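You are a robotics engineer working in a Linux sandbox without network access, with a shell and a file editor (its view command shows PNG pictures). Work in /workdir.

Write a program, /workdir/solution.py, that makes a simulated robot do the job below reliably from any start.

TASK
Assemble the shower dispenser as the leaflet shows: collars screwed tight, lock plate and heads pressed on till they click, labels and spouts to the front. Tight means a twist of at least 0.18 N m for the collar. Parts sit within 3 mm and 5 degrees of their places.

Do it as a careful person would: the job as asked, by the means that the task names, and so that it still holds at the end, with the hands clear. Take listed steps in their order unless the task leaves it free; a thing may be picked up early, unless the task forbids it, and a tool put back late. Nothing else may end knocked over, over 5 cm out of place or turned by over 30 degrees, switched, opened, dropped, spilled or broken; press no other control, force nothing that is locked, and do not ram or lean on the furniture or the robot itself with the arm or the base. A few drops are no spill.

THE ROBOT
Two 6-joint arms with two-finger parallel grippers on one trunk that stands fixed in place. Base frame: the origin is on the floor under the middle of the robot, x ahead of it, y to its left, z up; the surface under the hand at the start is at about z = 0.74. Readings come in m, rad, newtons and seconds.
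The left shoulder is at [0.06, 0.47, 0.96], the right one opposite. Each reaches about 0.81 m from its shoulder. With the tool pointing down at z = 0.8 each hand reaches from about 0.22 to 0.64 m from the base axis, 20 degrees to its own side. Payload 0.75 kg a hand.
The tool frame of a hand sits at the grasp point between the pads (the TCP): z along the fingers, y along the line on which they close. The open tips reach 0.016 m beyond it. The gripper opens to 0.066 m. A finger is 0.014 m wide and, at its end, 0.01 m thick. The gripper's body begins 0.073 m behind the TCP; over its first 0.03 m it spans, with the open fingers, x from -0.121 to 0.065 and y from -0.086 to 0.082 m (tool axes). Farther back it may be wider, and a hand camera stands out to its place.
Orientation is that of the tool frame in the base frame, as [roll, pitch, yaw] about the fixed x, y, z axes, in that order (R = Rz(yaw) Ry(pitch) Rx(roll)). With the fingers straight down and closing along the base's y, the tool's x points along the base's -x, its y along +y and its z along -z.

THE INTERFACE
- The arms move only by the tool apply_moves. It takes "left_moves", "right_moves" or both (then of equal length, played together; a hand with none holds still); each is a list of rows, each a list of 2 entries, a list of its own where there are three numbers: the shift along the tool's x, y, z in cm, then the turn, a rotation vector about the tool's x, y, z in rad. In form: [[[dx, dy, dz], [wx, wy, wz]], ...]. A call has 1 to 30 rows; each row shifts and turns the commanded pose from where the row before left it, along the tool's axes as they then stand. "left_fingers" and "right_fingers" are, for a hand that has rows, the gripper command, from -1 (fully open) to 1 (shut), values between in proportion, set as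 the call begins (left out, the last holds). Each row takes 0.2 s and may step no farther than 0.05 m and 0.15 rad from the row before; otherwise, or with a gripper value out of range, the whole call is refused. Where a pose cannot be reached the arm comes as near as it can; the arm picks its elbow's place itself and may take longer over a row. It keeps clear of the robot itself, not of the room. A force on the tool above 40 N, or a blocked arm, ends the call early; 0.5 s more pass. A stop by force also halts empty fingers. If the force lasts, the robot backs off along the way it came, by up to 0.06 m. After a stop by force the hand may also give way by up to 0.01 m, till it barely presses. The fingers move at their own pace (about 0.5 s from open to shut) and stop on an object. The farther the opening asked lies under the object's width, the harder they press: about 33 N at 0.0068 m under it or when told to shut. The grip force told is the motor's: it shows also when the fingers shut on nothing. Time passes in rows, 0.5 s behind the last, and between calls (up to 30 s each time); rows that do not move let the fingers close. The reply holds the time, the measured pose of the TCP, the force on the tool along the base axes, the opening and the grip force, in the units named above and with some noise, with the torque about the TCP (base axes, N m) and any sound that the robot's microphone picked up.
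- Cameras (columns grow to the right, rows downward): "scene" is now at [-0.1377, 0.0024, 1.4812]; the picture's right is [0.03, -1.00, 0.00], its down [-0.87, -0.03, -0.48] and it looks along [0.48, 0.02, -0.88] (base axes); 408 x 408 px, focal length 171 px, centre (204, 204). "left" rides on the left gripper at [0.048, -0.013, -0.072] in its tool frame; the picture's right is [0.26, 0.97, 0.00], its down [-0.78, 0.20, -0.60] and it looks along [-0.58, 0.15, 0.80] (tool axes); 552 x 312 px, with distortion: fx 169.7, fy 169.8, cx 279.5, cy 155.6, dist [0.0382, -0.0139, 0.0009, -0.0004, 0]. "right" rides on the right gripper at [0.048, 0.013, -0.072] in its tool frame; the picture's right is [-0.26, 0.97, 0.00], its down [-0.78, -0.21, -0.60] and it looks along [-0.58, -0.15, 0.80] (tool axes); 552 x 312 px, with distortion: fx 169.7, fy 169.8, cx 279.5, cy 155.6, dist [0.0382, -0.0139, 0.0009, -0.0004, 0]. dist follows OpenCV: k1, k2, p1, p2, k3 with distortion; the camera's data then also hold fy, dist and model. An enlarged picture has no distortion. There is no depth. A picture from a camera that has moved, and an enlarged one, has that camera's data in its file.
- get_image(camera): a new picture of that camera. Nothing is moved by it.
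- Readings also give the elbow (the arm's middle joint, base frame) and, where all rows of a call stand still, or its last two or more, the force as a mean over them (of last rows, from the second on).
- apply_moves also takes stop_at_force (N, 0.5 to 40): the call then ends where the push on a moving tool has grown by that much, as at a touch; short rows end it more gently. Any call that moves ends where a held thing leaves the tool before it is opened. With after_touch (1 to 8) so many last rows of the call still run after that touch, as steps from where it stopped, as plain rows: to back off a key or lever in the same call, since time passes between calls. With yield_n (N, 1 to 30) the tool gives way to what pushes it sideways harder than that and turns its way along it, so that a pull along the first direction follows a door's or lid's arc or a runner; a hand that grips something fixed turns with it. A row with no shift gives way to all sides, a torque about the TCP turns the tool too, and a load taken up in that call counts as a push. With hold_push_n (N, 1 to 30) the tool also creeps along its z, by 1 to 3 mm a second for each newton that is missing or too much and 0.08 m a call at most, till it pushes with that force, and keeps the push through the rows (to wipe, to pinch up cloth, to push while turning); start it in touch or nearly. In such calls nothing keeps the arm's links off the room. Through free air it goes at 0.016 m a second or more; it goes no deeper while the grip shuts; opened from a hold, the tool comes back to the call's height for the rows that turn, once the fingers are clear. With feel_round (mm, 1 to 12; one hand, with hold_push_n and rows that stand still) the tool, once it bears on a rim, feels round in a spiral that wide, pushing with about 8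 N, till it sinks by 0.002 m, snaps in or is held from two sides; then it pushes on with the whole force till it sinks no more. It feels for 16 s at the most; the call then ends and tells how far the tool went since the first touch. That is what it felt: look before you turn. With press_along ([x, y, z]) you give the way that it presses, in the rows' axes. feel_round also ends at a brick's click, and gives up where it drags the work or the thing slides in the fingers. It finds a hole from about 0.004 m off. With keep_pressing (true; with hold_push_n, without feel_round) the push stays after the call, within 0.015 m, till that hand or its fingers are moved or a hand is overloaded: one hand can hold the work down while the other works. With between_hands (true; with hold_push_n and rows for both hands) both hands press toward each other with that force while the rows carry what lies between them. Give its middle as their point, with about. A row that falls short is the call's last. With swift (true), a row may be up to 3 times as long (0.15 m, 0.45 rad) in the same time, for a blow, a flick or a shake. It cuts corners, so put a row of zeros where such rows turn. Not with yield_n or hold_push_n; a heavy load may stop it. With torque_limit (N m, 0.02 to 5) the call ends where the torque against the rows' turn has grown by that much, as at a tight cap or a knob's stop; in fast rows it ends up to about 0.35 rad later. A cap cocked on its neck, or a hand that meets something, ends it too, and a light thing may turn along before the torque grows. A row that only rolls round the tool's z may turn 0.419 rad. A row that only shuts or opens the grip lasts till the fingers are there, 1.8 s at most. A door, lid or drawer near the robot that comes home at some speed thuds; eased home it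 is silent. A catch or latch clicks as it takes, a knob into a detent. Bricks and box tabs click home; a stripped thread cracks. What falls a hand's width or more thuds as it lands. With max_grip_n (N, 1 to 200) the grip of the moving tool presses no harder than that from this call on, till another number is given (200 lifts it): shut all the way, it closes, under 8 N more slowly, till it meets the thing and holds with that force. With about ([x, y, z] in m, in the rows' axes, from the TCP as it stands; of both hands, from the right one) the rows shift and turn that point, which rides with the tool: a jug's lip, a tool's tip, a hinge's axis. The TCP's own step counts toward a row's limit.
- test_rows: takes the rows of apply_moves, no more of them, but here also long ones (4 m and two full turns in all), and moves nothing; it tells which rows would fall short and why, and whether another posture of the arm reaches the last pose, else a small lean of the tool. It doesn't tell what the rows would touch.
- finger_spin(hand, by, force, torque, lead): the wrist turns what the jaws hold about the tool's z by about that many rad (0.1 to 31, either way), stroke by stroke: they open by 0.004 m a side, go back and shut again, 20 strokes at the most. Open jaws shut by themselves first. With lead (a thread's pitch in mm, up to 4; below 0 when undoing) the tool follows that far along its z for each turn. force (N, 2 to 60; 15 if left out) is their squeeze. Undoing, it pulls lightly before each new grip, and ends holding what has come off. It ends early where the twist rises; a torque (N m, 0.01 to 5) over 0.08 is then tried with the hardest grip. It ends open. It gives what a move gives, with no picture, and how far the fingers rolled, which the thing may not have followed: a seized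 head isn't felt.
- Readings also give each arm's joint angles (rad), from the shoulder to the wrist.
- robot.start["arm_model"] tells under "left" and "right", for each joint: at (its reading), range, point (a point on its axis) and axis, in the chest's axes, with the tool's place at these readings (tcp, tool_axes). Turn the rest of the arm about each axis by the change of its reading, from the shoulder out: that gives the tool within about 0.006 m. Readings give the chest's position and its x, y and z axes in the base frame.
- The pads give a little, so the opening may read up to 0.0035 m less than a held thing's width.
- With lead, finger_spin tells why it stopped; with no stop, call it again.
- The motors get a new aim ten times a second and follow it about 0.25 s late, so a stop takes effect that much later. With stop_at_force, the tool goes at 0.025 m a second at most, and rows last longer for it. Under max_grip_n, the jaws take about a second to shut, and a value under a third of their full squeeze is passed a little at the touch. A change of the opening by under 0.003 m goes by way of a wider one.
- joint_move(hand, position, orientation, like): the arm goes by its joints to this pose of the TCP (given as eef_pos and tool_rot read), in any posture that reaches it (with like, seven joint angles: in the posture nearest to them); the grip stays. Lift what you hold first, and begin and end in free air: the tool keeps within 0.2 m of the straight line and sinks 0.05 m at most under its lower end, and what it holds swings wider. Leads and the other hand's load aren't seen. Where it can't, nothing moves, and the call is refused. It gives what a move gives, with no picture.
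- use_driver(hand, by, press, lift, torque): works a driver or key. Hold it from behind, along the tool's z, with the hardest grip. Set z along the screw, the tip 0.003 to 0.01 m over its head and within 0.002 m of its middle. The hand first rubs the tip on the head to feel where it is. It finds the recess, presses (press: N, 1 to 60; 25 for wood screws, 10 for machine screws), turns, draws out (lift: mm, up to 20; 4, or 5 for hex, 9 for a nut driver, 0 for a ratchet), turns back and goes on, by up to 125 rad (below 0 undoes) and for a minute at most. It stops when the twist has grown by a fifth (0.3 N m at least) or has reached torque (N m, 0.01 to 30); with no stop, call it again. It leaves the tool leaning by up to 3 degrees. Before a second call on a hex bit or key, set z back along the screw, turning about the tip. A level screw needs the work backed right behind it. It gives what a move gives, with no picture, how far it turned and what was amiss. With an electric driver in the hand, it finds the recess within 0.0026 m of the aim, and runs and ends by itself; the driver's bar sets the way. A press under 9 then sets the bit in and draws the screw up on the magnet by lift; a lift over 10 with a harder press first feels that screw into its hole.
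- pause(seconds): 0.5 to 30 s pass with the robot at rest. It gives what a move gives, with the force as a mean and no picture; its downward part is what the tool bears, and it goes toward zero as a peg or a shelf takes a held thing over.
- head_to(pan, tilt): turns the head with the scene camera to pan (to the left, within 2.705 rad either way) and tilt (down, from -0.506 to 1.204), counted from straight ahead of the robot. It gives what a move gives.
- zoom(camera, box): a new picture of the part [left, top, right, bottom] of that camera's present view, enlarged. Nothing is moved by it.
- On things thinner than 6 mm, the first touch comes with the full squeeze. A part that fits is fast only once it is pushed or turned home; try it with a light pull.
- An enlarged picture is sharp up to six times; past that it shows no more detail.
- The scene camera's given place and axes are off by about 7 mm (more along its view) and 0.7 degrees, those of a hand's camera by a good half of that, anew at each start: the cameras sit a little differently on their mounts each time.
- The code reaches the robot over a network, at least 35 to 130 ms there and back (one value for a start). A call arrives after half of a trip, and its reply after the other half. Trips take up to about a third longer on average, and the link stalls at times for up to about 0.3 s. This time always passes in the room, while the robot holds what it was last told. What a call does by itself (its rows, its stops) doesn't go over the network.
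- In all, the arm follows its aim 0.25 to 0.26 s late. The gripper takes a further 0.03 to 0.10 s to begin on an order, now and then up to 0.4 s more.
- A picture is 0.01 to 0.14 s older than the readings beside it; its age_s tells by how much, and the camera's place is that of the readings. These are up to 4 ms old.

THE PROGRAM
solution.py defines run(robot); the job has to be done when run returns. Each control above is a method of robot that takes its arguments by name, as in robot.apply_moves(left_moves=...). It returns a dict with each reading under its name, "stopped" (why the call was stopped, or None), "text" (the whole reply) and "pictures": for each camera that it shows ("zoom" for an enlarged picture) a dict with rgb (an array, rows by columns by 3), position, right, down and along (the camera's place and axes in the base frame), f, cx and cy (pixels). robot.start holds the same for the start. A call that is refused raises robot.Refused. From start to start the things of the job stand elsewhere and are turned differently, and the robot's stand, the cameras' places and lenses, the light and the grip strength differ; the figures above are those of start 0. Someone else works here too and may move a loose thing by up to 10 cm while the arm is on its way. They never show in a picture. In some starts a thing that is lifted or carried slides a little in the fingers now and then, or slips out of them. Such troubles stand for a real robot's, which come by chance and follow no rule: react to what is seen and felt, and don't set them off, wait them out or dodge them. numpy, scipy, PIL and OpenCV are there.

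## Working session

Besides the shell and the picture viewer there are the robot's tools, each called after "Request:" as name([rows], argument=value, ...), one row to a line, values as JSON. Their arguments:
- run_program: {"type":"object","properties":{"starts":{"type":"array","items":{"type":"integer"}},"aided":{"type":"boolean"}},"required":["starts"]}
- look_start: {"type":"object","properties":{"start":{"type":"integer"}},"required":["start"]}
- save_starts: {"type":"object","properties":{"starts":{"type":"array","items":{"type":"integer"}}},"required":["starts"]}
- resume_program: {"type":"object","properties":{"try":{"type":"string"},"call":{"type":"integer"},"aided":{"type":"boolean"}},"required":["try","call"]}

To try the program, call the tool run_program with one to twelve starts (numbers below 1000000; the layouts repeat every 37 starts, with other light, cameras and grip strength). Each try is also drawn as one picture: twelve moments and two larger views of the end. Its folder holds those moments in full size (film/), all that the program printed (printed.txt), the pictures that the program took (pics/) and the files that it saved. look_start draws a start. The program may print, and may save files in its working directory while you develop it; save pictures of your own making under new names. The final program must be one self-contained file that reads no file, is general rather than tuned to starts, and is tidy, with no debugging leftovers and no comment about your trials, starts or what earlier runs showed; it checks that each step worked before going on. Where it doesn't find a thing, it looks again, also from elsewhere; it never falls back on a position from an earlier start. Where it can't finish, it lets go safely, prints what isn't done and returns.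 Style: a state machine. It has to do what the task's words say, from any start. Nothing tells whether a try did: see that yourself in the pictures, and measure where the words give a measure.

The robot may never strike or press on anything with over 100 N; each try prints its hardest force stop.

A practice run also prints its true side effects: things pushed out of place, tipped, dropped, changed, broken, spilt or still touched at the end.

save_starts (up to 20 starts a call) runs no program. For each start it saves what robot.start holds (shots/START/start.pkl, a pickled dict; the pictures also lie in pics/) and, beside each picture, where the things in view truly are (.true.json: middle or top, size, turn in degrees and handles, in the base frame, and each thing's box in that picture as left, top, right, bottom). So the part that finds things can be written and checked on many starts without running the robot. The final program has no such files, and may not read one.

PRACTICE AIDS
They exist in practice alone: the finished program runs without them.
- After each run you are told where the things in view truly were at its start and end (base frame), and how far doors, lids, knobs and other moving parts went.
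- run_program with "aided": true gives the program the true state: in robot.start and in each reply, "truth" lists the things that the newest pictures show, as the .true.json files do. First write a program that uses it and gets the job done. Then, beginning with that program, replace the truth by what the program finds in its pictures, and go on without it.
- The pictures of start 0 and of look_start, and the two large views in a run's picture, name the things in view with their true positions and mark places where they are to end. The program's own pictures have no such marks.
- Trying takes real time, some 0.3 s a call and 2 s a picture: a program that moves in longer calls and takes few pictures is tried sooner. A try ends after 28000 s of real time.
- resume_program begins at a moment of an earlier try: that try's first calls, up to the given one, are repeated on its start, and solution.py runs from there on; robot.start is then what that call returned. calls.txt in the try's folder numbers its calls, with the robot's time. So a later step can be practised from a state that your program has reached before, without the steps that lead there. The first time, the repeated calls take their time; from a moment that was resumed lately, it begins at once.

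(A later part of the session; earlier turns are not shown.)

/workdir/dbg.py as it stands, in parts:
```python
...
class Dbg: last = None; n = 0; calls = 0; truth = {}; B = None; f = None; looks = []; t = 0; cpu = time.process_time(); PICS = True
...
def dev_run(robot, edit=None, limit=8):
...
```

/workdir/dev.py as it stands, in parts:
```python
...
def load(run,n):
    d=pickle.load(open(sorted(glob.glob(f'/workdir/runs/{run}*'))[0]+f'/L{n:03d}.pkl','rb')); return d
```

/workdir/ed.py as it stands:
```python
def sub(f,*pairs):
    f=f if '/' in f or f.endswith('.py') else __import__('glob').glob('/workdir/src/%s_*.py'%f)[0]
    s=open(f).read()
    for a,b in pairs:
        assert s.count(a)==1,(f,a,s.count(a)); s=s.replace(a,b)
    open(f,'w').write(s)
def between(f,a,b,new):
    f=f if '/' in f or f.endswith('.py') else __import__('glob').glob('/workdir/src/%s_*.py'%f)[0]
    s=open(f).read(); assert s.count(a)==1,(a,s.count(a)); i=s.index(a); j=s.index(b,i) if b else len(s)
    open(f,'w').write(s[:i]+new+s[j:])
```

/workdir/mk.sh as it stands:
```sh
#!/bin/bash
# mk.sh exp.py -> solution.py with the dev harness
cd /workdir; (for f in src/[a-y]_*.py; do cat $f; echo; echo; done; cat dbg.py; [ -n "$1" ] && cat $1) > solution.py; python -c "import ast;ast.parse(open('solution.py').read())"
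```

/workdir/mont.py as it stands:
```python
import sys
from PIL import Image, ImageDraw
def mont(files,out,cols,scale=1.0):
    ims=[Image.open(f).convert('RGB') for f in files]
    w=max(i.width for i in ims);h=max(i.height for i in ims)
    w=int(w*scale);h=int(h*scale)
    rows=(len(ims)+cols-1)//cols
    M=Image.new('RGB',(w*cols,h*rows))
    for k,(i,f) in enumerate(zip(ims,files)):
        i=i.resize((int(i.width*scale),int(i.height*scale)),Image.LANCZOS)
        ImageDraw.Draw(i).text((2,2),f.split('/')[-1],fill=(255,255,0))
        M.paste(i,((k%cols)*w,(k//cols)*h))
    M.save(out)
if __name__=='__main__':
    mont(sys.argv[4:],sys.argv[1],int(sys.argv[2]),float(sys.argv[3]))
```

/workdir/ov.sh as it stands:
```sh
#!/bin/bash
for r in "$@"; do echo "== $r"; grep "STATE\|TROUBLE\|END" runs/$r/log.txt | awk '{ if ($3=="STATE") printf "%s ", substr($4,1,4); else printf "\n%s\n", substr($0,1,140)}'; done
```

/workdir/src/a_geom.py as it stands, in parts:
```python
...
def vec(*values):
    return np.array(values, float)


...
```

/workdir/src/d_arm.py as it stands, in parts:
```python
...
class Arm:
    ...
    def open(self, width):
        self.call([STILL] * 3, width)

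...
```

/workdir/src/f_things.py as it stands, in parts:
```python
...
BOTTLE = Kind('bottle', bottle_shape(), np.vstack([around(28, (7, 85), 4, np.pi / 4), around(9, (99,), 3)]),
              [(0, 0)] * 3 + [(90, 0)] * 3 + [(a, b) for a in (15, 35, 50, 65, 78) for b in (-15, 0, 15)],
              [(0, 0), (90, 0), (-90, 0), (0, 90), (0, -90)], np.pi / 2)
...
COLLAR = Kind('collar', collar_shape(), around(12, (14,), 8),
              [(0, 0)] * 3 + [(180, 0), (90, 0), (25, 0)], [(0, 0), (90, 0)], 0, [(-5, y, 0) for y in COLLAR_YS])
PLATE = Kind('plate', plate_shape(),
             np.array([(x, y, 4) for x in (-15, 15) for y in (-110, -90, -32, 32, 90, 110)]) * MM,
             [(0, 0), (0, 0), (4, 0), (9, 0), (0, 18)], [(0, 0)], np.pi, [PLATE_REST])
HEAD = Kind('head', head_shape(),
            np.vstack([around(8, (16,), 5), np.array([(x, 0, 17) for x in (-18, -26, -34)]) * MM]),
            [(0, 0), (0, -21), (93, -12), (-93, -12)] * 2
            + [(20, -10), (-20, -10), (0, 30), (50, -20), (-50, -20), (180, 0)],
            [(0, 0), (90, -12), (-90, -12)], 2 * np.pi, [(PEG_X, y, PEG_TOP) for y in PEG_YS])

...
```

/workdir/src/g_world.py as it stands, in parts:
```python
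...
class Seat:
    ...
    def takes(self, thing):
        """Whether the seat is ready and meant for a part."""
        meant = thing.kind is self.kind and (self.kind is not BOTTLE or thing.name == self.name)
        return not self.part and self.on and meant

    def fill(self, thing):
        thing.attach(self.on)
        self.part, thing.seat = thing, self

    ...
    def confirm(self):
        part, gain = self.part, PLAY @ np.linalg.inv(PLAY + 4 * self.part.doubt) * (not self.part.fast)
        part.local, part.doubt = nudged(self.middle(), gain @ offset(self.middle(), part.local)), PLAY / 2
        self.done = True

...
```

```bash
cd /workdir && P=runs/040_start2005/pics && python mont.py v/a.png 4 0.6 $P/888_zoom.png $P/896_zoom.png $P/900_zoom.png $P/905_zoom.png $P/913_zoom.png $P/918_zoom.png $P/923_zoom.png $P/929_zoom.png $P/933_zoom.png $P/945_zoom.png $P/949_zoom.png $P/958_zoom.png $P/962_zoom.png $P/966_zoom.png $P/969_zoom.png $P/988_zoom.png; sed -n 840,975p runs/040_start2005/calls.txt | awk '{printf "%s:%s:%s ", $1,$2,substr($4,1,3)}'; ls runs/040_start2005/pics | tail -3; ls runs/040_start2005/pics | grep -c png;  ls runs/040_start2005/pics | grep '^10.._' | grep png | tr '\n' ' '
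```

```text
840:1042.5:app 841:1042.6:get 842:1042.7:zoo 843:1043.9:app 844:1045.0:app 845:1045.1:get 846:1045.3:zoo 847:1046.9:app 848:1047.7:app 849:1048.5:app 850:1048.6:get 851:1048.8:zoo 852:1050.2:app 853:1051.2:app 854:1052.2:app 855:1053.1:app 856:1054.5:app 857:1056.6:app 858:1056.7:get 859:1056.9:zoo 860:1061.1:app 861:1063.3:app 862:1065.3:app 863:1065.3:get 864:1065.5:zoo 865:1078.8:app 866:1081.2:app 867:1083.5:app 868:1083.6:get 869:1083.8:zoo 870:1096.4:app 871:1099.0:app 872:1101.6:app 873:1101.6:get 874:1101.8:zoo 875:1103.0:app 876:1104.6:app 877:1104.7:get 878:1104.9:zoo 879:1106.0:app 880:1106.8:app 881:1108.0:app 882:1108.8:app 883:1109.5:app 884:1111.2:app 885:1112.8:app 886:1115.6:app 887:1117.8:app 888:1120.0:app 889:1120.1:get 890:1120.3:zoo 891:1124.8:app 892:1125.6:app 893:1125.7:get 894:1125.8:zoo 895:1130.6:app 896:1131.4:app 897:1132.2:app 898:1133.0:app 899:1133.8:app 900:1135.5:app 901:1137.6:app 902:1137.7:get 903:1137.8:zoo 904:1151.1:app 905:1153.5:app 906:1153.6:get 907:1153.9:zoo 908:1165.3:app 909:1165.4:get 910:1165.6:zoo 911:1167.4:app 912:1167.5:get 913:1167.7:zoo 914:1168.8:app 915:1170.0:app 916:1170.8:app 917:1172.6:app 918:1174.0:app 919:1176.0:app 920:1179.0:app 921:1181.8:app 922:1181.9:get 923:1182.0:zoo 924:1182.1:zoo 925:1182.2:zoo 926:1182.3:zoo 927:1182.4:zoo 928:1182.5:zoo 929:1197.1:app 930:1199.7:app 931:1199.8:get 932:1200.0:zoo 933:1204.6:app 934:1207.3:app 935:1207.4:get 936:1207.5:zoo 937:1207.6:zoo 938:1207.7:zoo 939:1207.8:zoo 940:1207.9:zoo 941:1208.0:zoo 942:1215.1:app 943:1217.5:app 944:1217.5:get 945:1217.7:zoo 946:1221.2:app 947:1221.3:get 948:1221.5:zoo 949:1225.2:app 950:1225.2:get 951:1225.4:zoo 952:1226.5:get 953:1226.6:zoo 954:1230.1:app 955:1232.7:app 956:1232.8:get 957:1232.8:zoo 958:1232.9:zoo 959:1233.0:zoo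 960:1233.1:zoo 961:1233.2:zoo 962:1233.3:zoo 963:1240.0:app 964:1242.2:app 965:1242.2:get 966:1242.4:zoo 967:1246.4:app 968:1246.5:get 969:1246.9:zoo 970:1250.9:app 971:1251.0:get 972:1251.2:zoo 973:1252.3:get 974:1252.5:zoo 975:1255.4:app 996_zoom.png
997_zoom.json
997_zoom.png
365
1000_right.png 1001_zoom.png 1003_right.png 1004_zoom.png 1006_right.png 1007_zoom.png 1008_right.png 1009_zoom.png 1012_scene.png 1013_zoom.png 1014_zoom.png 1015_zoom.png 1016_zoom.png 1017_zoom.png 1018_zoom.png 1021_right.png 1022_zoom.png 1024_right.png 1025_zoom.png 1027_right.png 1028_zoom.png 1029_right.png 1030_zoom.png 1034_scene.png 1035_zoom.png 1036_zoom.png 1037_zoom.png 1038_zoom.png 1039_zoom.png 1040_zoom.png 1043_right.png 1044_zoom.png 1045_right.png 1046_zoom.png 1049_scene.png 1050_zoom.png 1051_zoom.png 1052_zoom.png 1053_zoom.png 1054_zoom.png 1055_zoom.png 1058_right.png 1059_zoom.png 1061_right.png 1062_zoom.png 1064_right.png 1065_zoom.png 1066_right.png 1067_zoom.png 1071_scene.png 1072_zoom.png 1073_zoom.png 1074_zoom.png 1075_zoom.png 1076_zoom.png 1077_zoom.png 1080_right.png 1081_zoom.png 1084_right.png 1085_zoom.png 1087_right.png 1088_zoom.png 1089_right.png 1090_zoom.png 1093_scene.png 1094_zoom.png 1095_zoom.png 1096_zoom.png 1097_zoom.png 1098_zoom.png 1099_zoom.png 
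```

View /workdir/v/a.png

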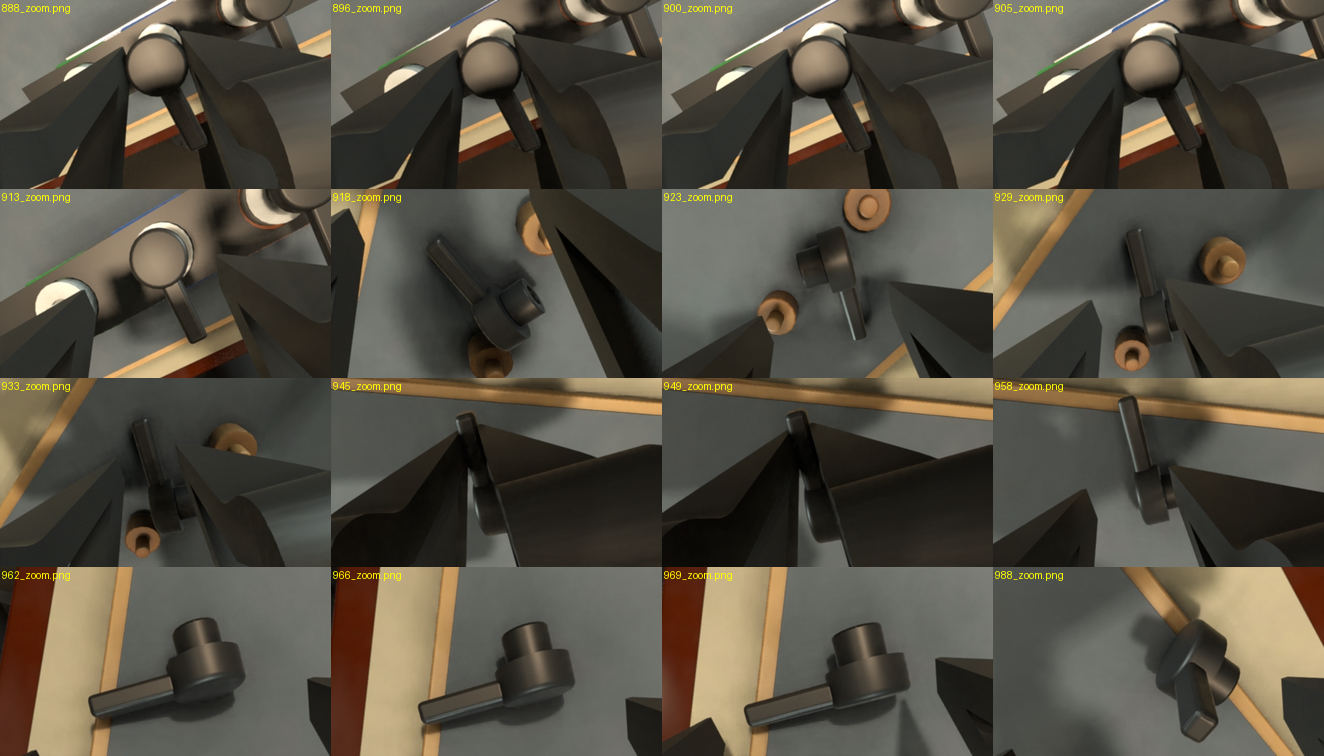

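```bash
cd /workdir && P=runs/040_start2005/pics && python mont.py v/a.png 4 0.6 $P/968_right.png $P/987_right.png $P/988_zoom.png $P/1001_zoom.png $P/1004_zoom.png $P/1007_zoom.png $P/1009_zoom.png $P/1022_zoom.png $P/1025_zoom.png $P/1028_zoom.png $P/1044_zoom.png $P/1046_zoom.png $P/1059_zoom.png $P/1062_zoom.png $P/1081_zoom.png $P/1088_zoom.png; cat dbg.py | head -120
```

```text
# ================================================================ DEV HARNESS
import pickle, time, os, traceback
np.set_printoptions(precision=1, suppress=True, linewidth=200)
U = np.repeat([1e3, 1 / DEG], 3)
class Dbg: last = None; n = 0; calls = 0; truth = {}; B = None; f = None; looks = []; t = 0; cpu = time.process_time(); PICS = True
def log(*a):
    if Dbg.f is None: Dbg.f = open('log.txt', 'w')
    print('[%d %.0fs]' % (Dbg.calls, Dbg.t), *a, file=Dbg.f, flush=True)
def draw(view, bodies, blockers=None, scale=2, gamma=0.7, apart=3, im=None, color=(255, 0, 0)):
    if im is None: im = cv2.resize((255 * (view.rgb / 255.) ** gamma).astype(np.uint8), None, fx=scale, fy=scale, interpolation=cv2.INTER_CUBIC)
    if not bodies: return im
    t = Trace(view, bodies, bodies if blockers is None else blockers, apart)
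    if t.count:
        t.project()
        for u, v in (t.uv + 0.5) * scale - 0.5: cv2.circle(im, (int(round(u * 16)), int(round(v * 16))), 12, color, -1, cv2.LINE_AA, 4)
    return im
NAME = {'green': 'shampoo bottle', 'blue': 'conditioner bottle', 'orange': 'body wash bottle'}
TRUE = {'pump': 'pump', 'collar': 'collar', 'head': 'pump head', 'plate': 'lock plate'}
def versus(th):
    if Dbg.B is None: return ''
    c = [t for t in Dbg.truth if t['name'] == (NAME[th.colour] if th.kind is BOTTLE else TRUE[th.kind.name])]
    if not c: return ''
    tr = min(c, key=lambda t: length(th.centre + Dbg.B - t['centre']))
    return 'TRUE c%s yaw %s tilt %s err %s' % ((tr['centre'] - Dbg.B) * 1e3, wrap(tr['yaw'] + 90, 360), tr['tilt'], (th.centre + Dbg.B - tr['centre']) * 1e3)
def show(th): return '%s cr %.2f c%s yaw %.1f lean %.1f %s' % (th.name, th.credit, th.centre * 1e3, heading(th.pose) / DEG, lean(th.pose) / DEG, versus(th))
class Spy:
    def __init__(self, robot):
        self.robot, self.start, self.Refused = robot, robot.start, robot.Refused; self.note(robot.start)
    def note(self, r):
        Dbg.t = r.get('time', Dbg.t)
        if r.get('truth'):
            Dbg.truth = r['truth']
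            for t in r['truth']:
                if t['name'] == 'dispenser bracket':
                    B = vec(*t['centre'][:2], .75)
                    if Dbg.B is None: Dbg.B = B
                    elif Dbg.last != (t['centre'], t['yaw']): log('BRACKET', (B - Dbg.B) * 1e3, t['yaw'] + 90)
                    Dbg.last = t['centre'], t['yaw']
    def __getattr__(self, name):
        def call(**k):
            r = getattr(self.robot, name)(**k); Dbg.calls += 1; self.note(r)
            if name not in ('get_image', 'zoom'):
                h = k.get('hand') or ('left' if 'left_moves' in k else 'right')
                extra = [l for l in r['text'].split('\n') if not l.startswith(('left_', 'right_', 'time', 'chest', 'head pan', 'Done', 'truth', 'left joints', 'right joints'))]
                log('   ', name, h[0], len(k.get(h + '_moves', ())), {a: b for a, b in k.items() if 'moves' not in a and a != 'hand'} or '', 'F', np.array(r[h + '_ft_force']), 'M %.2f' % -(Rotation.from_euler('xyz', r[h + '_tool_rot']).as_matrix()[:, 2] @ r[h + '_moment']), 'w %.1f g %.0f' % (r[h + '_width'] * 1e3, r[h + '_grip_force']), r['stopped'] or '', ' | '.join(extra)[:600])
            return r
        return call
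def frames(w): return [w.arms[0].tool, w.arms[1].tool, w.bracket] + w.things
def seats(w): return w.seats
def snapshot(w): return dict(things=[(t.name, t.found, t.sure, None if t.seat is None else seats(w).index(t.seat), t.local.copy(), None if t.parent is None else frames(w).index(t.parent), t.credit, t.doubt, t.faces.copy()) for t in w.things], done=[s.done for s in seats(w)], shelf=w.shelf.local, bracket=(w.bracket.local, w.bracket.doubt), leaflet=w.leaflet.local, scene=w.scene_camera.local, mats=dict(w.mats),
    arms=[dict(q=a.q, told=a.told, mount=a.mount, cam=a.camera.local, width=a.width, tool=a.tool.local, drift=dict(a.drift.__dict__), slack=a.aim - a.q, calibrated=a.calibrated) for a in w.arms])
def restore(w, s, live=True):
    for t, (_, t.found, t.sure, seat, t.local, p, t.credit, t.doubt, t.faces) in zip(w.things, s['things']):
        t.parent = None if p is None else frames(w)[p]
        if 'done' in s and seat is not None: t.seat = seats(w)[seat]; t.seat.part = t; t.seat.done = s['done'][seat]
    w.shelf.local, w.leaflet.local, w.scene_camera.local, w.mats = s['shelf'], s['leaflet'], s['scene'], s['mats']
    if 'bracket' in s: w.bracket.local, w.bracket.doubt = s['bracket']
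    for a, d in zip(w.arms, s['arms']):
        a.mount, a.camera.local, a.calibrated = d['mount'], d['cam'], d['calibrated']; a.drift.__dict__.update(d['drift'])
        a.locate(a.told if live else d['told']); a.aim = a.q + d['slack']
        if not live:
            a.width = d['width']; a.tool.local = d['tool']
            for f, k in zip(a.fingers, (-1, 1)): f.local = shift(y=k * a.width / 2)
_view = View.__init__
def view_init(self, picture, camera): _view(self, picture, camera); self.picture = picture
View.__init__ = view_init
_look = World.look
def look(self, arm, focus=(), points=None, **k):
    before = snapshot(self); guess = arm.pose(); taken = []; failed = True
    _pic = self.picture
    def picture(*a, **k): taken.append(_pic(*a, **k)); return taken[-1]
    self.picture = picture
    try:
        views = _look(self, arm, focus, points, **k); failed = False
        return views
    finally:
        del self.picture
        Dbg.n += 1; bl = self.bodies() + arm.fingers
        log('LOOK', Dbg.n, arm.side, 'FAILED' if failed else '', 'tool', arm.pose()[:3, 3] * 1e3, 'moved', offset(guess, arm.pose()) * U, 'board %.2f %d' % support(taken[:1], [self.board, self.bracket], bl), 'br', (offset(np.eye(4), self.bracket.local) * U)[[0, 1, 5]])
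        for t in focus: log('      ', show(t), 'inhand %s' % (np.r_[t.local[:3, 3] * 1e3, t.local[:3, 2] / DEG],) if t.held else '')
        pickle.dump(dict(before=before, after=snapshot(self), side=arm.side, focus=[self.things.index(t) for t in focus], points=points, pics=[v.picture for v in taken], truth=Dbg.truth, B=Dbg.B, call=Dbg.calls, k=k), open('L%03d.pkl' % Dbg.n, 'wb'))
World.look = look
_relocate = relocate
def relocate(mover, *a):
    p = mover.local; r = _relocate(mover, *a)
    if r: log('  RELOCATED', getattr(mover, 'name', 'bracket'), offset(p, mover.local) * U)
    return r
_survey = World.survey
def survey(self, *a, **k):
    r = _survey(self, *a, **k); log('SURVEY')
    for t in self.things:
        if not t.seat and (not t.sure or t.kind is BOTTLE): log('      ', t.found, t.sure, show(t), t.faces if t.kind is BOTTLE else '')
    return r
World.survey = survey
_settle = Arm.settle
def settle(self, goal, point=(0, 0, 0), *a, **k):
    m0 = np.r_[self.miss(goal, point)] * U; r = _settle(self, goal, point, *a, **k); log('  settle', r, m0, '->', np.r_[self.miss(goal, point)] * U); return r
Arm.settle = settle
_glide = Arm.glide
def glide(self, goal, *a, **k):
    m0 = np.r_[self.miss(goal)] * U; r = _glide(self, goal, *a, **k); log('  glide', r, m0, '->', np.r_[self.miss(goal)] * U); return r
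Arm.glide = glide
_travel = travel
def travel(world, arm, q, *a, **k):
    _travel(world, arm, q, *a, **k); log('  arrived', arm.side, offset(arm.pose(), arm.pose(q)) * U)
def checkpoint(w, name, **more): pickle.dump(dict(snapshot(w), B=Dbg.B, **more), open('C%03d_%s.pkl' % (Dbg.calls, name), 'wb')); log('CHECKPOINT', name)
def showmove(m):
    T = m.taking(); P = m.seat.pose @ m.turn @ m.grasp
    log('MOVE cost %.2f' % m.cost, m.arm.side, m.thing.name, getattr(m.seat, 'name', 'STAGE'), 'from', T[:3, 3] * 1e3, 'z', T[:3, 2], 'x', T[:3, 0], 'to', P[:3, 3] * 1e3, 'z', P[:3, 2], 'x', P[:3, 0], 'w', m.width * 1e3)
def resume(robot, run, name):
    import glob
    f = sorted(glob.glob('/workdir/runs/%s*/C*%s.pkl' % (run, name)))[-1]; s = pickle.load(open(f, 'rb')); Dbg.calls = int(os.path.basename(f)[1:4]); Dbg.B = s.get('B', Dbg.B)
    if 'arm_model' not in robot.start or 'left' not in robot.start.get('pictures', {}):
        st = pickle.load(open('/workdir/shots/0/start.pkl', 'rb')); robot.start = dict(st, **{k: v for k, v in robot.start.items() if k != 'pictures'})
    w = World(robot); restore(w, s); return w, s
def _state(name):
    f = getattr(Job, name)
    def g(self):
        if name != 'choose': log('STATE', name, self.thing.name if self.thing and name not in ('take', 'fasten') else '')
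        if name == 'take': showmove(self.move)
```

View /workdir/v/a.png

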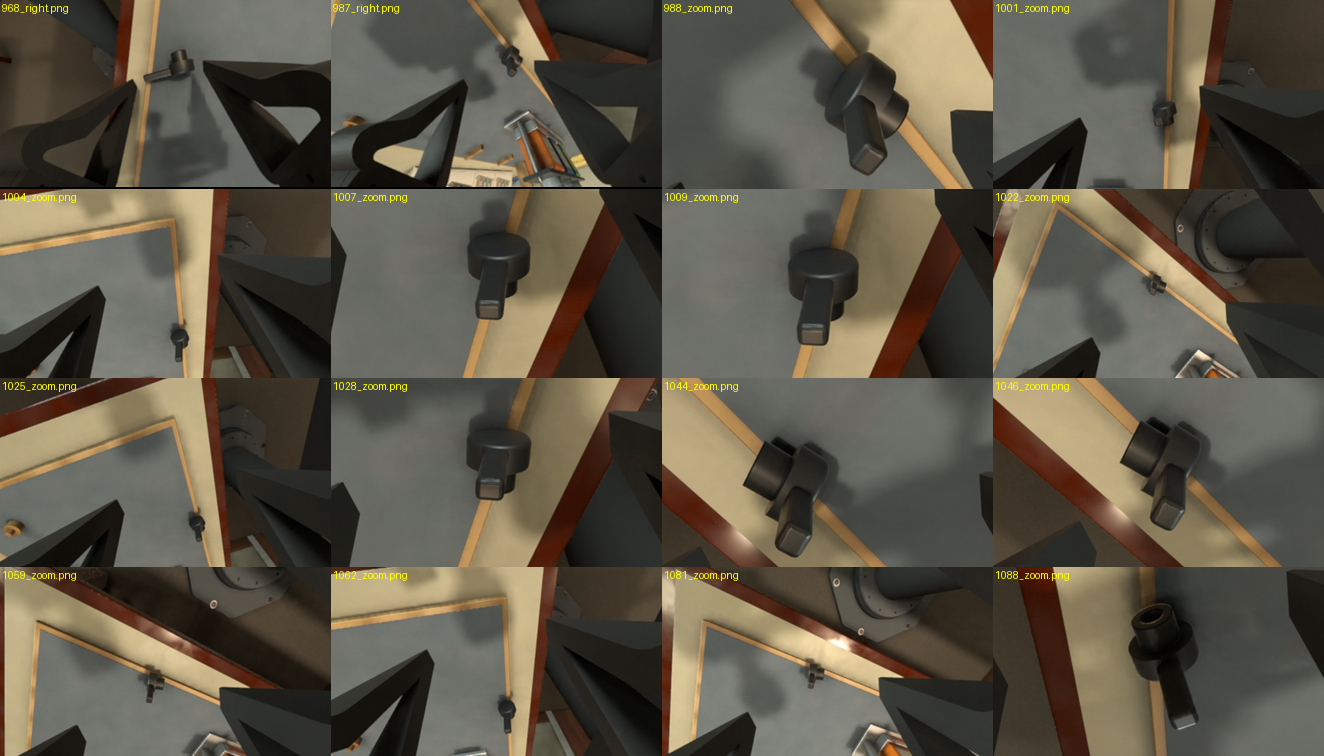

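```bash
cd /workdir && for f in runs/03[3-9]_*/log.txt; do awk -v f=$f '/MOVE/{ if (m) print f, m, "->", out; m=""; out="ok"; if ($0 ~ /head/ && $NF>50) {m=$1" "$5" "$8; } } /TROUBLE/{ if (m && out=="ok") out=$0 } END{ if (m) print f, m, "->", out }' $f; done | cut -c1-170; sed -n 120,200p dbg.py; cat exp.py
```

```text
runs/033_start82/log.txt [978 15.86 STAGE -> ok
runs/033_start82/log.txt [1005 11.80 head -> ok
runs/035_start44/log.txt [1063 4.46 STAGE -> ok
runs/035_start44/log.txt [1153 12.40 STAGE -> ok
runs/035_start44/log.txt [1184 7.76 STAGE -> ok
runs/035_start44/log.txt [1189 8.39 STAGE -> ok
runs/039_start1035/log.txt [902 4.80 STAGE -> ok
runs/039_start1035/log.txt [973 10.01 STAGE -> ok
        if name == 'take': showmove(self.move)
        try: return f(self)
        except Exception as e:
            log('TROUBLE', repr(e), '' if isinstance(e, Trouble) else traceback.format_exc()); raise
        finally:
            if name in ('check', 'fasten') and (name == 'check' or self.seat.part):
                for s in self.world.seats:
                    if s.part is (self.thing if name == 'check' else self.seat.part) and s.part: log('MISFIT', s.name, s.done, np.array(s.misfit(s.part)) * [1e3, 1e3, 57.3])
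    setattr(Job, name, g)
for _n in 'prepare survey choose search inspect check take carry put_in set_down fasten straighten level review recover finish give_up'.split(): _state(_n)
_press = Arm.press
def press(self, *a, **k):
    _follow = self.follow; rec = [(self.q, self.aim, self.reply[self.side + '_ft_force'], self.reply[self.side + '_moment'])]; p0 = self.pose()
    def follow(*a, **k):
        r = _follow(*a, **k); rec.append((self.q, self.aim, self.reply[self.side + '_ft_force'], self.reply[self.side + '_moment']))
        log('  press', offset(p0, self.pose()) * U, 'F', np.array(rec[-1][2]), 'clicks', self.clicks); return r
    self.follow = follow
    try: return _press(self, *a, **k)
    finally: del self.follow; pickle.dump(rec, open('P%04d.pkl' % Dbg.calls, 'wb'))
Arm.press = press
def dev_run(robot, edit=None, limit=8):
    global PATIENCE
    PATIENCE = 110 + 14 * limit; t0 = time.time()
    try:
        job = Job(Spy(robot))
        if edit: edit(job)
        job.run()
    except Exception:
        log(traceback.format_exc()); print(traceback.format_exc()[-700:])
    log('END real %.0f cpu %.0f' % (time.time() - t0, time.process_time() - Dbg.cpu))
def run(robot): dev_run(robot, None, 18)
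```

```bash
cd /workdir && ls runs/040_start2001/film; grep -h "lock plate" runs/03[3-9]_*/log.txt | head -2; ls runs/040_start2001/pics | grep png | sort -n | awk 'NR>190' | tr '\n' ' '; awk '{printf "%s:%s:%s ", $1,$2,substr($4,1,3)}' runs/040_start2001/calls.txt | cut -c1-10 
```

```text
00_0s.png
01_49s.png
02_95s.png
03_137s.png
04_220s.png
05_337s.png
06_514s.png
07_669s.png
08_828s.png
09_970s.png
10_1180s.png
11_1445s.png
[619 798s] MOVE cost 0.45 left plate lock plate from [164.9 -30.3  26.2] z [ 0. -0. -1.] x [-0. -1.  0.] to [  0.9  -1.7 113.6] z [ 0.  0. -1.] x [0. 1. 0.] w 46.0
[670 857s] MISFIT lock plate False [0.9 2.6 0.3]
622_right.png 623_zoom.png 632_right.png 633_zoom.png 658_right.png 659_zoom.png 664_right.png 665_zoom.png 667_right.png 668_zoom.png 675_right.png 676_zoom.png 679_right.png 680_zoom.png 682_right.png 683_zoom.png 691_right.png 692_zoom.png 696_right.png 697_zoom.png 700_right.png 701_zoom.png 703_right.png 704_zoom.png 711_right.png 712_zoom.png 721_right.png 722_zoom.png 751_right.png 752_zoom.png 759_right.png 760_zoom.png 762_right.png 763_zoom.png 770_right.png 771_zoom.png 775_right.png 776_zoom.png 783_right.png 784_zoom.png 787_right.png 788_zoom.png 794_right.png 795_zoom.png 798_right.png 799_zoom.png 804_right.png 805_zoom.png 817_right.png 818_zoom.png 824_right.png 825_zoom.png 830_right.png 831_zoom.png 850_right.png 851_zoom.png 869_right.png 870_zoom.png 875_right.png 876_zoom.png 878_right.png 879_zoom.png 888_scene.png 889_zoom.png 890_zoom.png 891_zoom.png 892_zoom.png 893_zoom.png 894_zoom.png 898_right.png 899_zoom.png 902_right.png 903_zoom.png 910_right.png 911_zoom.png 913_right.png 914_zoom.png 916_right.png 917_zoom.png 923_right.png 924_zoom.png 927_right.png 928_zoom.png 931_right.png 932_zoom.png 935_right.png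 936_zoom.png 941_right.png 942_zoom.png 948_right.png 949_zoom.png 951_right.png 952_zoom.png 960_right.png 961_zoom.png 963_right.png 964_zoom.png 967_right.png 968_zoom.png 974_right.png 975_zoom.png 982_right.png 983_zoom.png 986_right.png 987_zoom.png 990_right.png 991_zoom.png 1000_right.png 1001_zoom.png 1003_right.png 1004_zoom.png 1008_right.png 1009_zoom.png 1011_right.png 1012_zoom.png 1021_right.png 1022_zoom.png 1026_right.png 1027_zoom.png 1033_right.png 1034_zoom.png 1039_right.png 1040_zoom.png 1041_right.png 1042_zoom.png 1046_right.png 1047_zoom.png 1055_right.png 1056_zoom.png 1058_right.png 1059_zoom.png 1067_right.png 1068_zoom.png 1069_right.png 1070_zoom.png 1073_right.png 1074_zoom.png 1077_right.png 1078_zoom.png 1090_right.png 1091_zoom.png 1093_right.png 1094_zoom.png 1097_right.png 1098_zoom.png 1104_right.png 1105_zoom.png 1111_right.png 1113_zoom.png 1116_right.png 1117_zoom.png 1120_right.png 1121_zoom.png 1130_right.png 1131_zoom.png 1133_right.png 1134_zoom.png 1137_right.png 1138_zoom.png 1147_right.png 1148_zoom.png 1150_right.png 1151_zoom.png 1153_right.png 1154_zoom.png 1163_right.png 1164_zoom.png 1:3.1:app 
```

Request:
save_starts(starts=[2005])

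```text
shots/2005: start.pkl, pics/000_scene.true.json, pics/000_right.true.json, pics/000_left.true.json
```

```bash
cd /workdir && for f in runs/03[89]_*/log.txt; do echo "$f: $(awk '/MOVE.*plate lock plate/{on=1} /MOVE.* head /{on=0} on && /heard/{ match($0,/heard.*/); printf "%s %s; ", $1, substr($0,RSTART,70)} on && /MISFIT/{printf "%s; ", $0}' $f | cut -c1-260)"; done; cat runs/040_start2001/printed.txt
```

```text
runs/038_start1000/log.txt: [1046 1226s] MISFIT lock plate False [0.4 2.5 0.5]; [1056 heard: snap; [1060 1242s] MISFIT lock plate True [0.  0.  0.2]; 
runs/038_start1001/log.txt: [726 935s] MISFIT lock plate False [1.6 1.  1.5]; [735 heard: snap; [739 950s] MISFIT lock plate True [0.  0.  0.2]; 
runs/038_start1003/log.txt: [793 1025s] MISFIT lock plate False [0.9 2.  0.8]; [803 heard: snap; [807 1044s] MISFIT lock plate True [0.  0.  0.1]; 
runs/038_start1004/log.txt: [691 857s] MISFIT lock plate False [0.6 3.7 1.8]; [707 heard: snap; [711 888s] MISFIT lock plate True [0.  0.  0.4]; 
runs/038_start1009/log.txt: [688 880s] MISFIT lock plate False [0.6 1.6 0.8]; [696 heard: snap; [699 893s] MISFIT lock plate True [0.  0.  0.2]; 
runs/038_start1012/log.txt: [670 850s] MISFIT lock plate False [1.  1.3 0.3]; [679 heard: snap; [683 866s] MISFIT lock plate True [0.  0.  0.2]; 
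runs/038_start1019/log.txt: [815 995s] MISFIT lock plate False [1.  5.6 2.6]; [825 heard: snap; [829 1010s] MISFIT lock plate True [0.  0.  0.3]; 
runs/038_start1021/log.txt: [574 792s] MISFIT lock plate False [1.2 2.4 0.9]; [584 heard: snap; [588 809s] MISFIT lock plate True [0.  0.  0.3]; 
runs/039_start1005/log.txt: [879 1146s] MISFIT lock plate False [1.7 1.1 1. ]; [889 heard: snap; [893 1162s] MISFIT lock plate True [0.  0.  0.1]; 
runs/039_start1013/log.txt: [859 1039s] MISFIT lock plate False [0.8 3.7 0.9]; [869 heard: snap; [872 1053s] MISFIT lock plate True [0.  0.  0.3]; 
runs/039_start1020/log.txt: 
runs/039_start1022/log.txt: [693 875s] MISFIT lock plate False [0.4 1.5 0.9]; [702 heard: snap; [706 890s] MISFIT lock plate True [0.  0.  0.1]; 
runs/039_start1023/log.txt: [599 782s] MISFIT lock plate False [0.7 1.1 0.9]; [609 heard: snap; [613 796s] MISFIT lock plate True [0.  0.  0.1]; 
runs/039_start1025/log.txt: [1044 1281s] MISFIT lock plate False [0.7 0.2 0.7]; [1055 heard: snap; [1059 1299s] MISFIT lock plate True [0.  0.  0.4]; 
runs/039_start1028/log.txt: [848 1071s] MISFIT lock plate False [0.5 0.9 0.4]; [859 heard: snap; [863 1087s] MISFIT lock plate True [0.  0.  0.1]; 
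runs/039_start1029/log.txt: [742 890s] MISFIT lock plate False [1.2 3.9 1.5]; [755 heard: snap; [759 907s] MISFIT lock plate True [0.  0.  0.3]; 
runs/039_start1031/log.txt: [681 905s] MISFIT lock plate False [0.3 0.8 1.8]; [697 heard: snap; [701 934s] MISFIT lock plate True [0.  0.  0.3]; 
runs/039_start1034/log.txt: [786 993s] MISFIT lock plate False [0.1 1.5 0.4]; [796 heard: snap; [800 1009s] MISFIT lock plate True [0.  0.  0.3]; 
runs/039_start1035/log.txt: [844 996s] MISFIT lock plate False [1.4 1.8 1.1]; [853 heard: snap; [857 1011s] MISFIT lock plate True [0.  0.  0.4]; 
runs/039_start1036/log.txt: [788 1034s] MISFIT lock plate False [0.9 5.7 7. ]; [799 heard: snap; [803 1051s] MISFIT lock plate True [0.  0.  0.2]; 
Trouble: the part has slipped in the right hand.
The dispenser is assembled.
```

```bash
cd /workdir && P=runs/040_start2001/pics && python mont.py v/a.png 4 0.6 $P/851_zoom.png $P/870_zoom.png $P/876_zoom.png $P/879_zoom.png $P/899_zoom.png $P/911_zoom.png $P/917_zoom.png $P/924_zoom.png $P/928_zoom.png $P/932_zoom.png $P/936_zoom.png $P/942_zoom.png $P/949_zoom.png $P/952_zoom.png $P/961_zoom.png $P/1164_zoom.png; sed -n 790,930p runs/040_start2001/calls.txt | awk '{printf "%s:%s:%s ", $1,$2,substr($4,1,3)}'
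```

```text
790:1060.0:app 791:1061.0:app 792:1061.8:app 793:1062.7:app 794:1064.2:app 795:1069.6:app 796:1069.8:get 797:1070.1:zoo 798:1071.3:app 799:1072.2:app 800:1073.0:app 801:1075.1:app 802:1076.0:app 803:1076.9:app 804:1077.7:app 805:1078.6:app 806:1079.4:app 807:1080.3:app 808:1081.2:app 809:1082.2:app 810:1083.5:app 811:1084.7:app 812:1086.0:app 813:1087.4:app 814:1087.6:get 815:1087.8:zoo 816:1090.1:app 817:1093.8:app 818:1096.7:app 819:1099.4:app 820:1099.5:get 821:1099.8:zoo 822:1101.7:app 823:1101.8:get 824:1102.1:zoo 825:1103.7:app 826:1104.5:app 827:1106.2:app 828:1107.9:app 829:1110.9:app 830:1113.8:app 831:1116.3:app 832:1118.8:app 833:1118.9:get 834:1119.0:zoo 835:1119.2:zoo 836:1119.4:zoo 837:1119.6:zoo 838:1119.7:zoo 839:1119.9:zoo 840:1125.2:app 841:1127.8:app 842:1130.3:app 843:1130.4:get 844:1130.7:zoo 845:1131.8:app 846:1133.4:app 847:1133.6:get 848:1133.8:zoo 849:1134.9:app 850:1136.2:app 851:1137.8:app 852:1139.5:app 853:1142.0:app 854:1144.0:app 855:1144.2:get 856:1144.4:zoo 857:1146.6:app 858:1146.7:get 859:1147.0:zoo 860:1148.1:app 861:1148.2:get 862:1148.5:zoo 863:1149.6:app 864:1150.4:app 865:1151.7:app 866:1152.6:app 867:1153.4:app 868:1153.6:get 869:1153.8:zoo 870:1155.6:app 871:1157.7:app 872:1157.8:get 873:1158.1:zoo 874:1161.2:app 875:1163.5:app 876:1163.6:get 877:1163.9:zoo 878:1165.1:app 879:1167.2:app 880:1167.4:get 881:1167.6:zoo 882:1169.4:app 883:1170.5:app 884:1171.3:app 885:1173.4:app 886:1173.6:get 887:1173.8:zoo 888:1180.3:app 889:1182.7:app 890:1185.0:app 891:1187.3:app 892:1187.4:get 893:1187.7:zoo 894:1189.6:app 895:1189.8:get 896:1190.1:zoo 897:1191.2:app 898:1192.0:app 899:1193.3:app 900:1195.0:app 901:1196.6:app 902:1199.3:app 903:1201.5:app 904:1201.7:get 905:1202.0:zoo 906:1204.5:app 907:1204.6:get 908:1204.9:zoo 909:1206.0:app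 910:1207.5:app 911:1207.8:get 912:1208.0:zoo 913:1209.2:app 914:1210.1:app 915:1211.3:app 916:1212.2:app 917:1213.5:app 918:1213.6:get 919:1213.8:zoo 920:1215.1:app 921:1216.2:app 922:1217.4:app 923:1218.4:app 924:1219.8:app 925:1221.9:app 926:1222.1:get 927:1222.3:zoo 928:1226.8:app 929:1228.8:app 930:1229.0:get 
```

View /workdir/v/a.png

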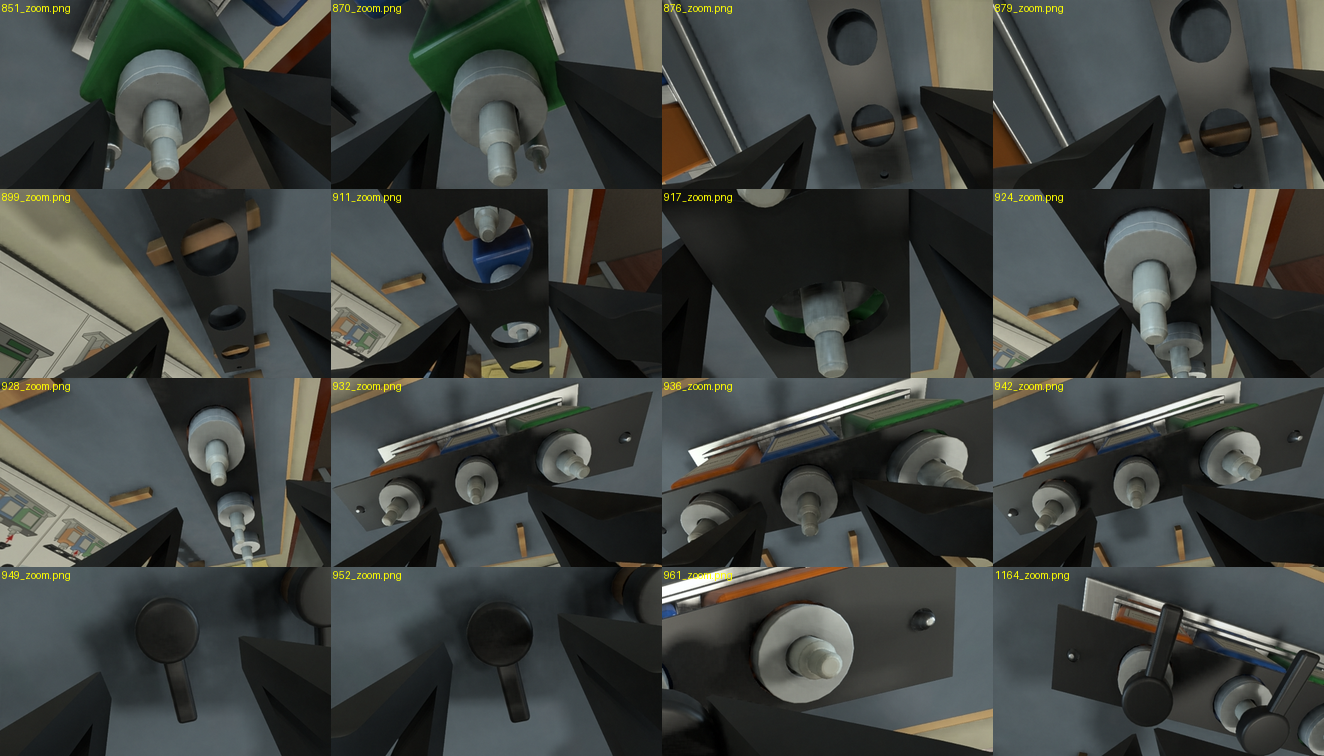

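```bash
cd /workdir && cp -r src bak/s13src 2>/dev/null; python - <<'EOF'
from ed import *
sub('f', ("""            + [(20, -10), (-20, -10), (0, 30), (50, -20), (-50, -20), (180, 0)],
""", """            + [(20, -10), (-20, -10), (0, 30), (50, -20), (-50, -20), (180, 0), (90, 40), (-90, 40), (0, 90)],
"""))
EOF
cat > exp_res.py <<'EOF'
def run(robot):
    st = pickle.load(open('/workdir/shots/2005/start.pkl', 'rb'))
    robot.start = dict(st, **{k: v for k, v in robot.start.items() if k != 'pictures'})
    def edit(job):
        w = job.world
        Dbg.calls = 921
        for seat in w.seats:
            if seat.name == 'head on the pump in the green bottle': continue
            t = next(t for t in w.things if not t.seat and seat.takes(t))
            t.local = seat.pose; t.found = t.sure = True; t.credit = 0.8; t.faces = vec(5, 0, 0, 0) * (t.kind is BOTTLE)
            t.fast = t.kind in (COLLAR, PLATE, HEAD)
            seat.fill(t); seat.confirm()
    dev_run(robot, edit, 18)
EOF
./mk.sh exp_res.py && diff -r src bak/s13src
```

```text
diff -r src/f_things.py bak/s13src/f_things.py
85c85
<             + [(20, -10), (-20, -10), (0, 30), (50, -20), (-50, -20), (180, 0), (90, 40), (-90, 40), (0, 90)],
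---
>             + [(20, -10), (-20, -10), (0, 30), (50, -20), (-50, -20), (180, 0)],
```

Request:
resume_program(try="040_start2005", call=921)

```text
start 2005: the program ran to its end; ended at 1663 s after 337 calls; force stops 0; side effects: none; picture: runs/042_start2005/film.png
truly, at the start (base frame, m): shampoo bottle middle [0.443, 0.345, 0.803], turned 104.0 degrees; pump middle [0.565, 0.29, 0.816], turned -90.0 degrees; conditioner bottle middle [0.475, 0.189, 0.803], turned 130.0 degrees; body wash bottle middle [0.376, 0.166, 0.803], turned 43.0 degrees; collar middle [0.39, -0.205, 0.758], turned -90.0 degrees; pump head middle [0.541, -0.225, 0.772], turned -90.0 degrees; collar middle [0.371, -0.258, 0.758], turned 151.0 degrees; pump head middle [0.555, -0.273, 0.761], turned 77.0 degrees; collar middle [0.39, -0.325, 0.758], turned -90.0 degrees; pump head middle [0.541, -0.345, 0.772], turned -90.0 degrees; lock plate middle [0.56, -0.04, 0.766], turned -90.0 degrees; dispenser bracket middle [0.395, -0.01, 0.806], turned -90.0 degrees; dispenser parts board middle [0.465, -0.01, 0.792], turned -90.0 degrees; yellow cloth middle [0.469, 0.515, 0.746]
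truly, at the end (base frame, m): shampoo bottle middle [0.408, 0.056, 0.811], turned -88.0 degrees; pump middle [0.41, -0.008, 0.836], turned 5.0 degrees; conditioner bottle middle [0.409, -0.009, 0.811], turned -88.0 degrees; body wash bottle middle [0.411, -0.073, 0.811], turned -88.0 degrees; collar middle [0.408, 0.056, 0.862], turned -8.0 degrees; pump head middle [0.396, -0.008, 0.896], turned -90.0 degrees; collar middle [0.411, -0.073, 0.862], turned 60.0 degrees; pump head middle [0.393, 0.055, 0.896], turned -88.0 degrees; collar middle [0.409, -0.009, 0.862], turned -129.0 degrees; pump head middle [0.397, -0.073, 0.896], turned -86.0 degrees; lock plate middle [0.41, -0.009, 0.854], turned -89.0 degrees
The dispenser is assembled.
```

```bash
cd /workdir; ./ov.sh 042_start2005; grep "MOVE\|LOOK\|STATE" runs/042_start2005/log.txt | sed 's/  */ /g; s/\[ /[/g' | awk '/LOOK/{ match($0,/br \[.*/); b=substr($0,RSTART); printf "%s L%s %s; ", $1, $4, b; next} /MOVE/{print "\n" substr($0,1,190); next} /STATE/{printf "\n%s %s: ", $1, $4}' | cut -c1-420
```

```text
== 042_start2005
prep surv sear sear sear sear sear sear sear sear sear sear sear sear sear prep surv take take take surv take carr set_ chec insp chec insp chec insp chec take carr set_ chec take carr set_ chec take carr put_ fast revi fast leve fast fast leve fast fast leve fast fini 
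[1258 1663s] END real 786 cpu 142

[921 prepare: 
[926 survey: 
[933 search: [939 L1 br [1.8 -1.9 -0.5]; [943 L2 br [1.8 -1.9 -0.5]; 
[943 search: [946 L3 br [1.9 -2. -0.1]; 
[946 search: [949 L4 br [1.8 -2. -0. ]; 
[949 search: [953 L5 br [1.9 -3.2 -0. ]; 
[953 search: [957 L6 br [1.9 -3.2 -0. ]; 
[957 search: [961 L7 br [1.9 -3.2 -0. ]; 
[961 search: [965 L8 br [1.7 -2.9 0.2]; 
[965 search: [969 L9 br [1.6 -2.8 -0. ]; 
[969 search: [972 L10 br [1.6 -2.8 -0. ]; 
[972 search: [976 L11 br [2.1 -2.5 -0.1]; 
[976 search: [986 L12 br [2.2 -2.5 -0.1]; [990 L13 br [2.2 -2.5 -0.1]; 
[990 search: [994 L14 br [2.2 -2.6 -0.1]; 
[994 search: [998 L15 br [1.9 -2.7 -0.2]; 
[1001 prepare: 
[1006 survey: 
[1013 take: 
[1013 1296s] MOVE cost 12.02 right head STAGE from [-74. -192.5 24.8] z [-0. 0.1 -1. ] x [0.6 0.8 0.1] to [-46.8 -284.9 23.1] z [-0. -0. -1.] x [-0.9 -0.3 0.1] w 21.0
[1018 L16 br [2.2 -2.3 -0.3]; 
[1018 take: 
[1018 1318s] MOVE cost 14.74 right head STAGE from [-78.8 -185.5 16.7] z [0.2 0. -1. ] x [-0.5 -0.8 -0.2] to [-74.3 -227.5 22.7] z [0.1 -0.2 -1. ] x [-1. -0.1 -0. ] w 21.0
[1023 L17 br [2.1 -1.4 0.2]; 
[1023 take: 
[1023 1336s] MOVE cost 12.06 right head STAGE from [-71.5 -193.2 20.4] z [-0. 0.1 -1. ] x [0.6 0.8 0.1] to [-46.8 -284.9 23.1] z [-0. -0. -1.] x [-0.9 -0.3 0.1] w 21.0
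[1028 L18 br [2.1 -1.4 0.2]; 
[1028 survey: 
[1038 take: 
[1038 1363s] MOVE cost 13.47 right head STAGE from [-72.9 -192.2 23.1] z [-0. 0.1 -1. ] x [-0.6 -0.8 -0.1] to [-66.8 -352.4 23.1] z [0. 0. -1.] x [-0.5 -0.9 -0.1] w 21.0
[1043 L19 br [3.2 -1. -0.5]; [1047 L20 br [2.9 -1.1 -0.5]; 
[1050 carry: [1054 L21 br [2.9 -1.1 -0.5]; [1058 L22 br [2.9 -1.1 -0.5]; 
[1058 set_down: 
[1063 check: [1065 L23 br [3.2 -0.9 -0.4]; 
[1065 inspect: 
[1066 check: [1068 L24 br [3.2 -0.3 -0.8]; 
[1068 inspect: 
[1070 check: [1072 L25 br [3.2 -0.3 -0.8]; 
[1072 inspect: 
[1073 check: [1075 L26 br [2.3 -0.3 -0.9]; 
[1075 take: 
[1075 1423s] MOVE cost 10.82 right head STAGE from [-47.4 -345.8 18.2] z [-0.5 0.3 -0.8] x [-0.7 0.4 0.6] to [-65.3 -281.1 22. ] z [0.4 -0.7 -0.5] x [-0.3 0.4 -0.9] w 52.00000000000001
[1080 L27 br [2.3 -0.3 -0.9]; [1084 L28 br [2.3 -0.3 -0.9]; 
[1089 carry: [1094 L29 br [2.3 -0.3 -0.9]; [1097 L30 br [2.3 -0.3 -0.9]; 
[1097 set_down: 
[1103 check: [1105 L31 br [2.3 -0.3 -0.9]; [1107 L32 br [2.3 -0.3 -0.9]; 
[1107 take: 
[1107 1470s] MOVE cost 4.57 right head STAGE from [-68.2 -289.5 23.7] z [-0.2 -0.1 -1. ] x [-0.9 -0.3 0.2] to [-62.6 -275.1 21.9] z [0. -0.2 -1. ] x [-0.2 1. -0.2] w 24.5
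[1112 L33 br [2.3 -0.3 -0.9]; [1116 L34 br [2.3 -0.3 -0.9]; 
[1121 carry: [1125 L35 br [2.3 -0.3 -0.9]; [1128 L36 br [2.3 -0.3 -0.9]; 
[1128 set_down: 
[1135 check: [1137 L37 br [2.3 -0.3 -0.9]; 
[1137 take: 
[1137 1517s] MOVE cost 1.06 right head head on the pump in the green bottle from [-61.4 -278.5 21. ] z [-0.2 0.5 -0.9] x [-0.3 0.8 0.5] to [-0.2 63.1 156.5] z [0.5 0.1 -0.9] x [0.8 0.2 0.5] 
[1141 L38 br [2.3 -0.3 -0.9]; [1144 L39 br [2.3 -0.3 -0.9]; 
[1150 carry: [1157 L40 br [2. -1.9 -0.3]; [1160 L41 br [1.4 -2.1 -0.7]; [1163 L42 br [1.4 -2. -0.5]; [1166 L43 br [1.4 -2.1 -0.5]; 
[1172 put_in: [1177 L44 br [1.4 -2.1 -0.5]; [1184 L45 br [1.7 -2.3 -0.3]; 
[1184 fasten: 
[1184 review: 
[1184 fasten: 
[1184 level: [1193 L46 br [1.4 -2.1 -0.3]; [1198 L47 br [1.2 -2.1 -0.4]; [1208 L48 br [1.2 -2. -0.6]; 
[1208 fasten: 
[1208 fasten: 
[1208 level: [1216 L49 br [1.2 -1.9 -0.1]; [1222 L50 br [1.6 -2.3 -0.3]; [1234 L51 br [1.7 -2.4 -0.2]; 
[1234 fasten: 
[1234 fasten: 
[1234 level: [1237 L52 br [2.1 -2.5 -0.1]; [1241 L53 br [1.8 -2.5 -0.3]; [1255 L54 br [1.8 -3.1 -0.4]; 
[1255 fasten: 
[1255 finish: 
```

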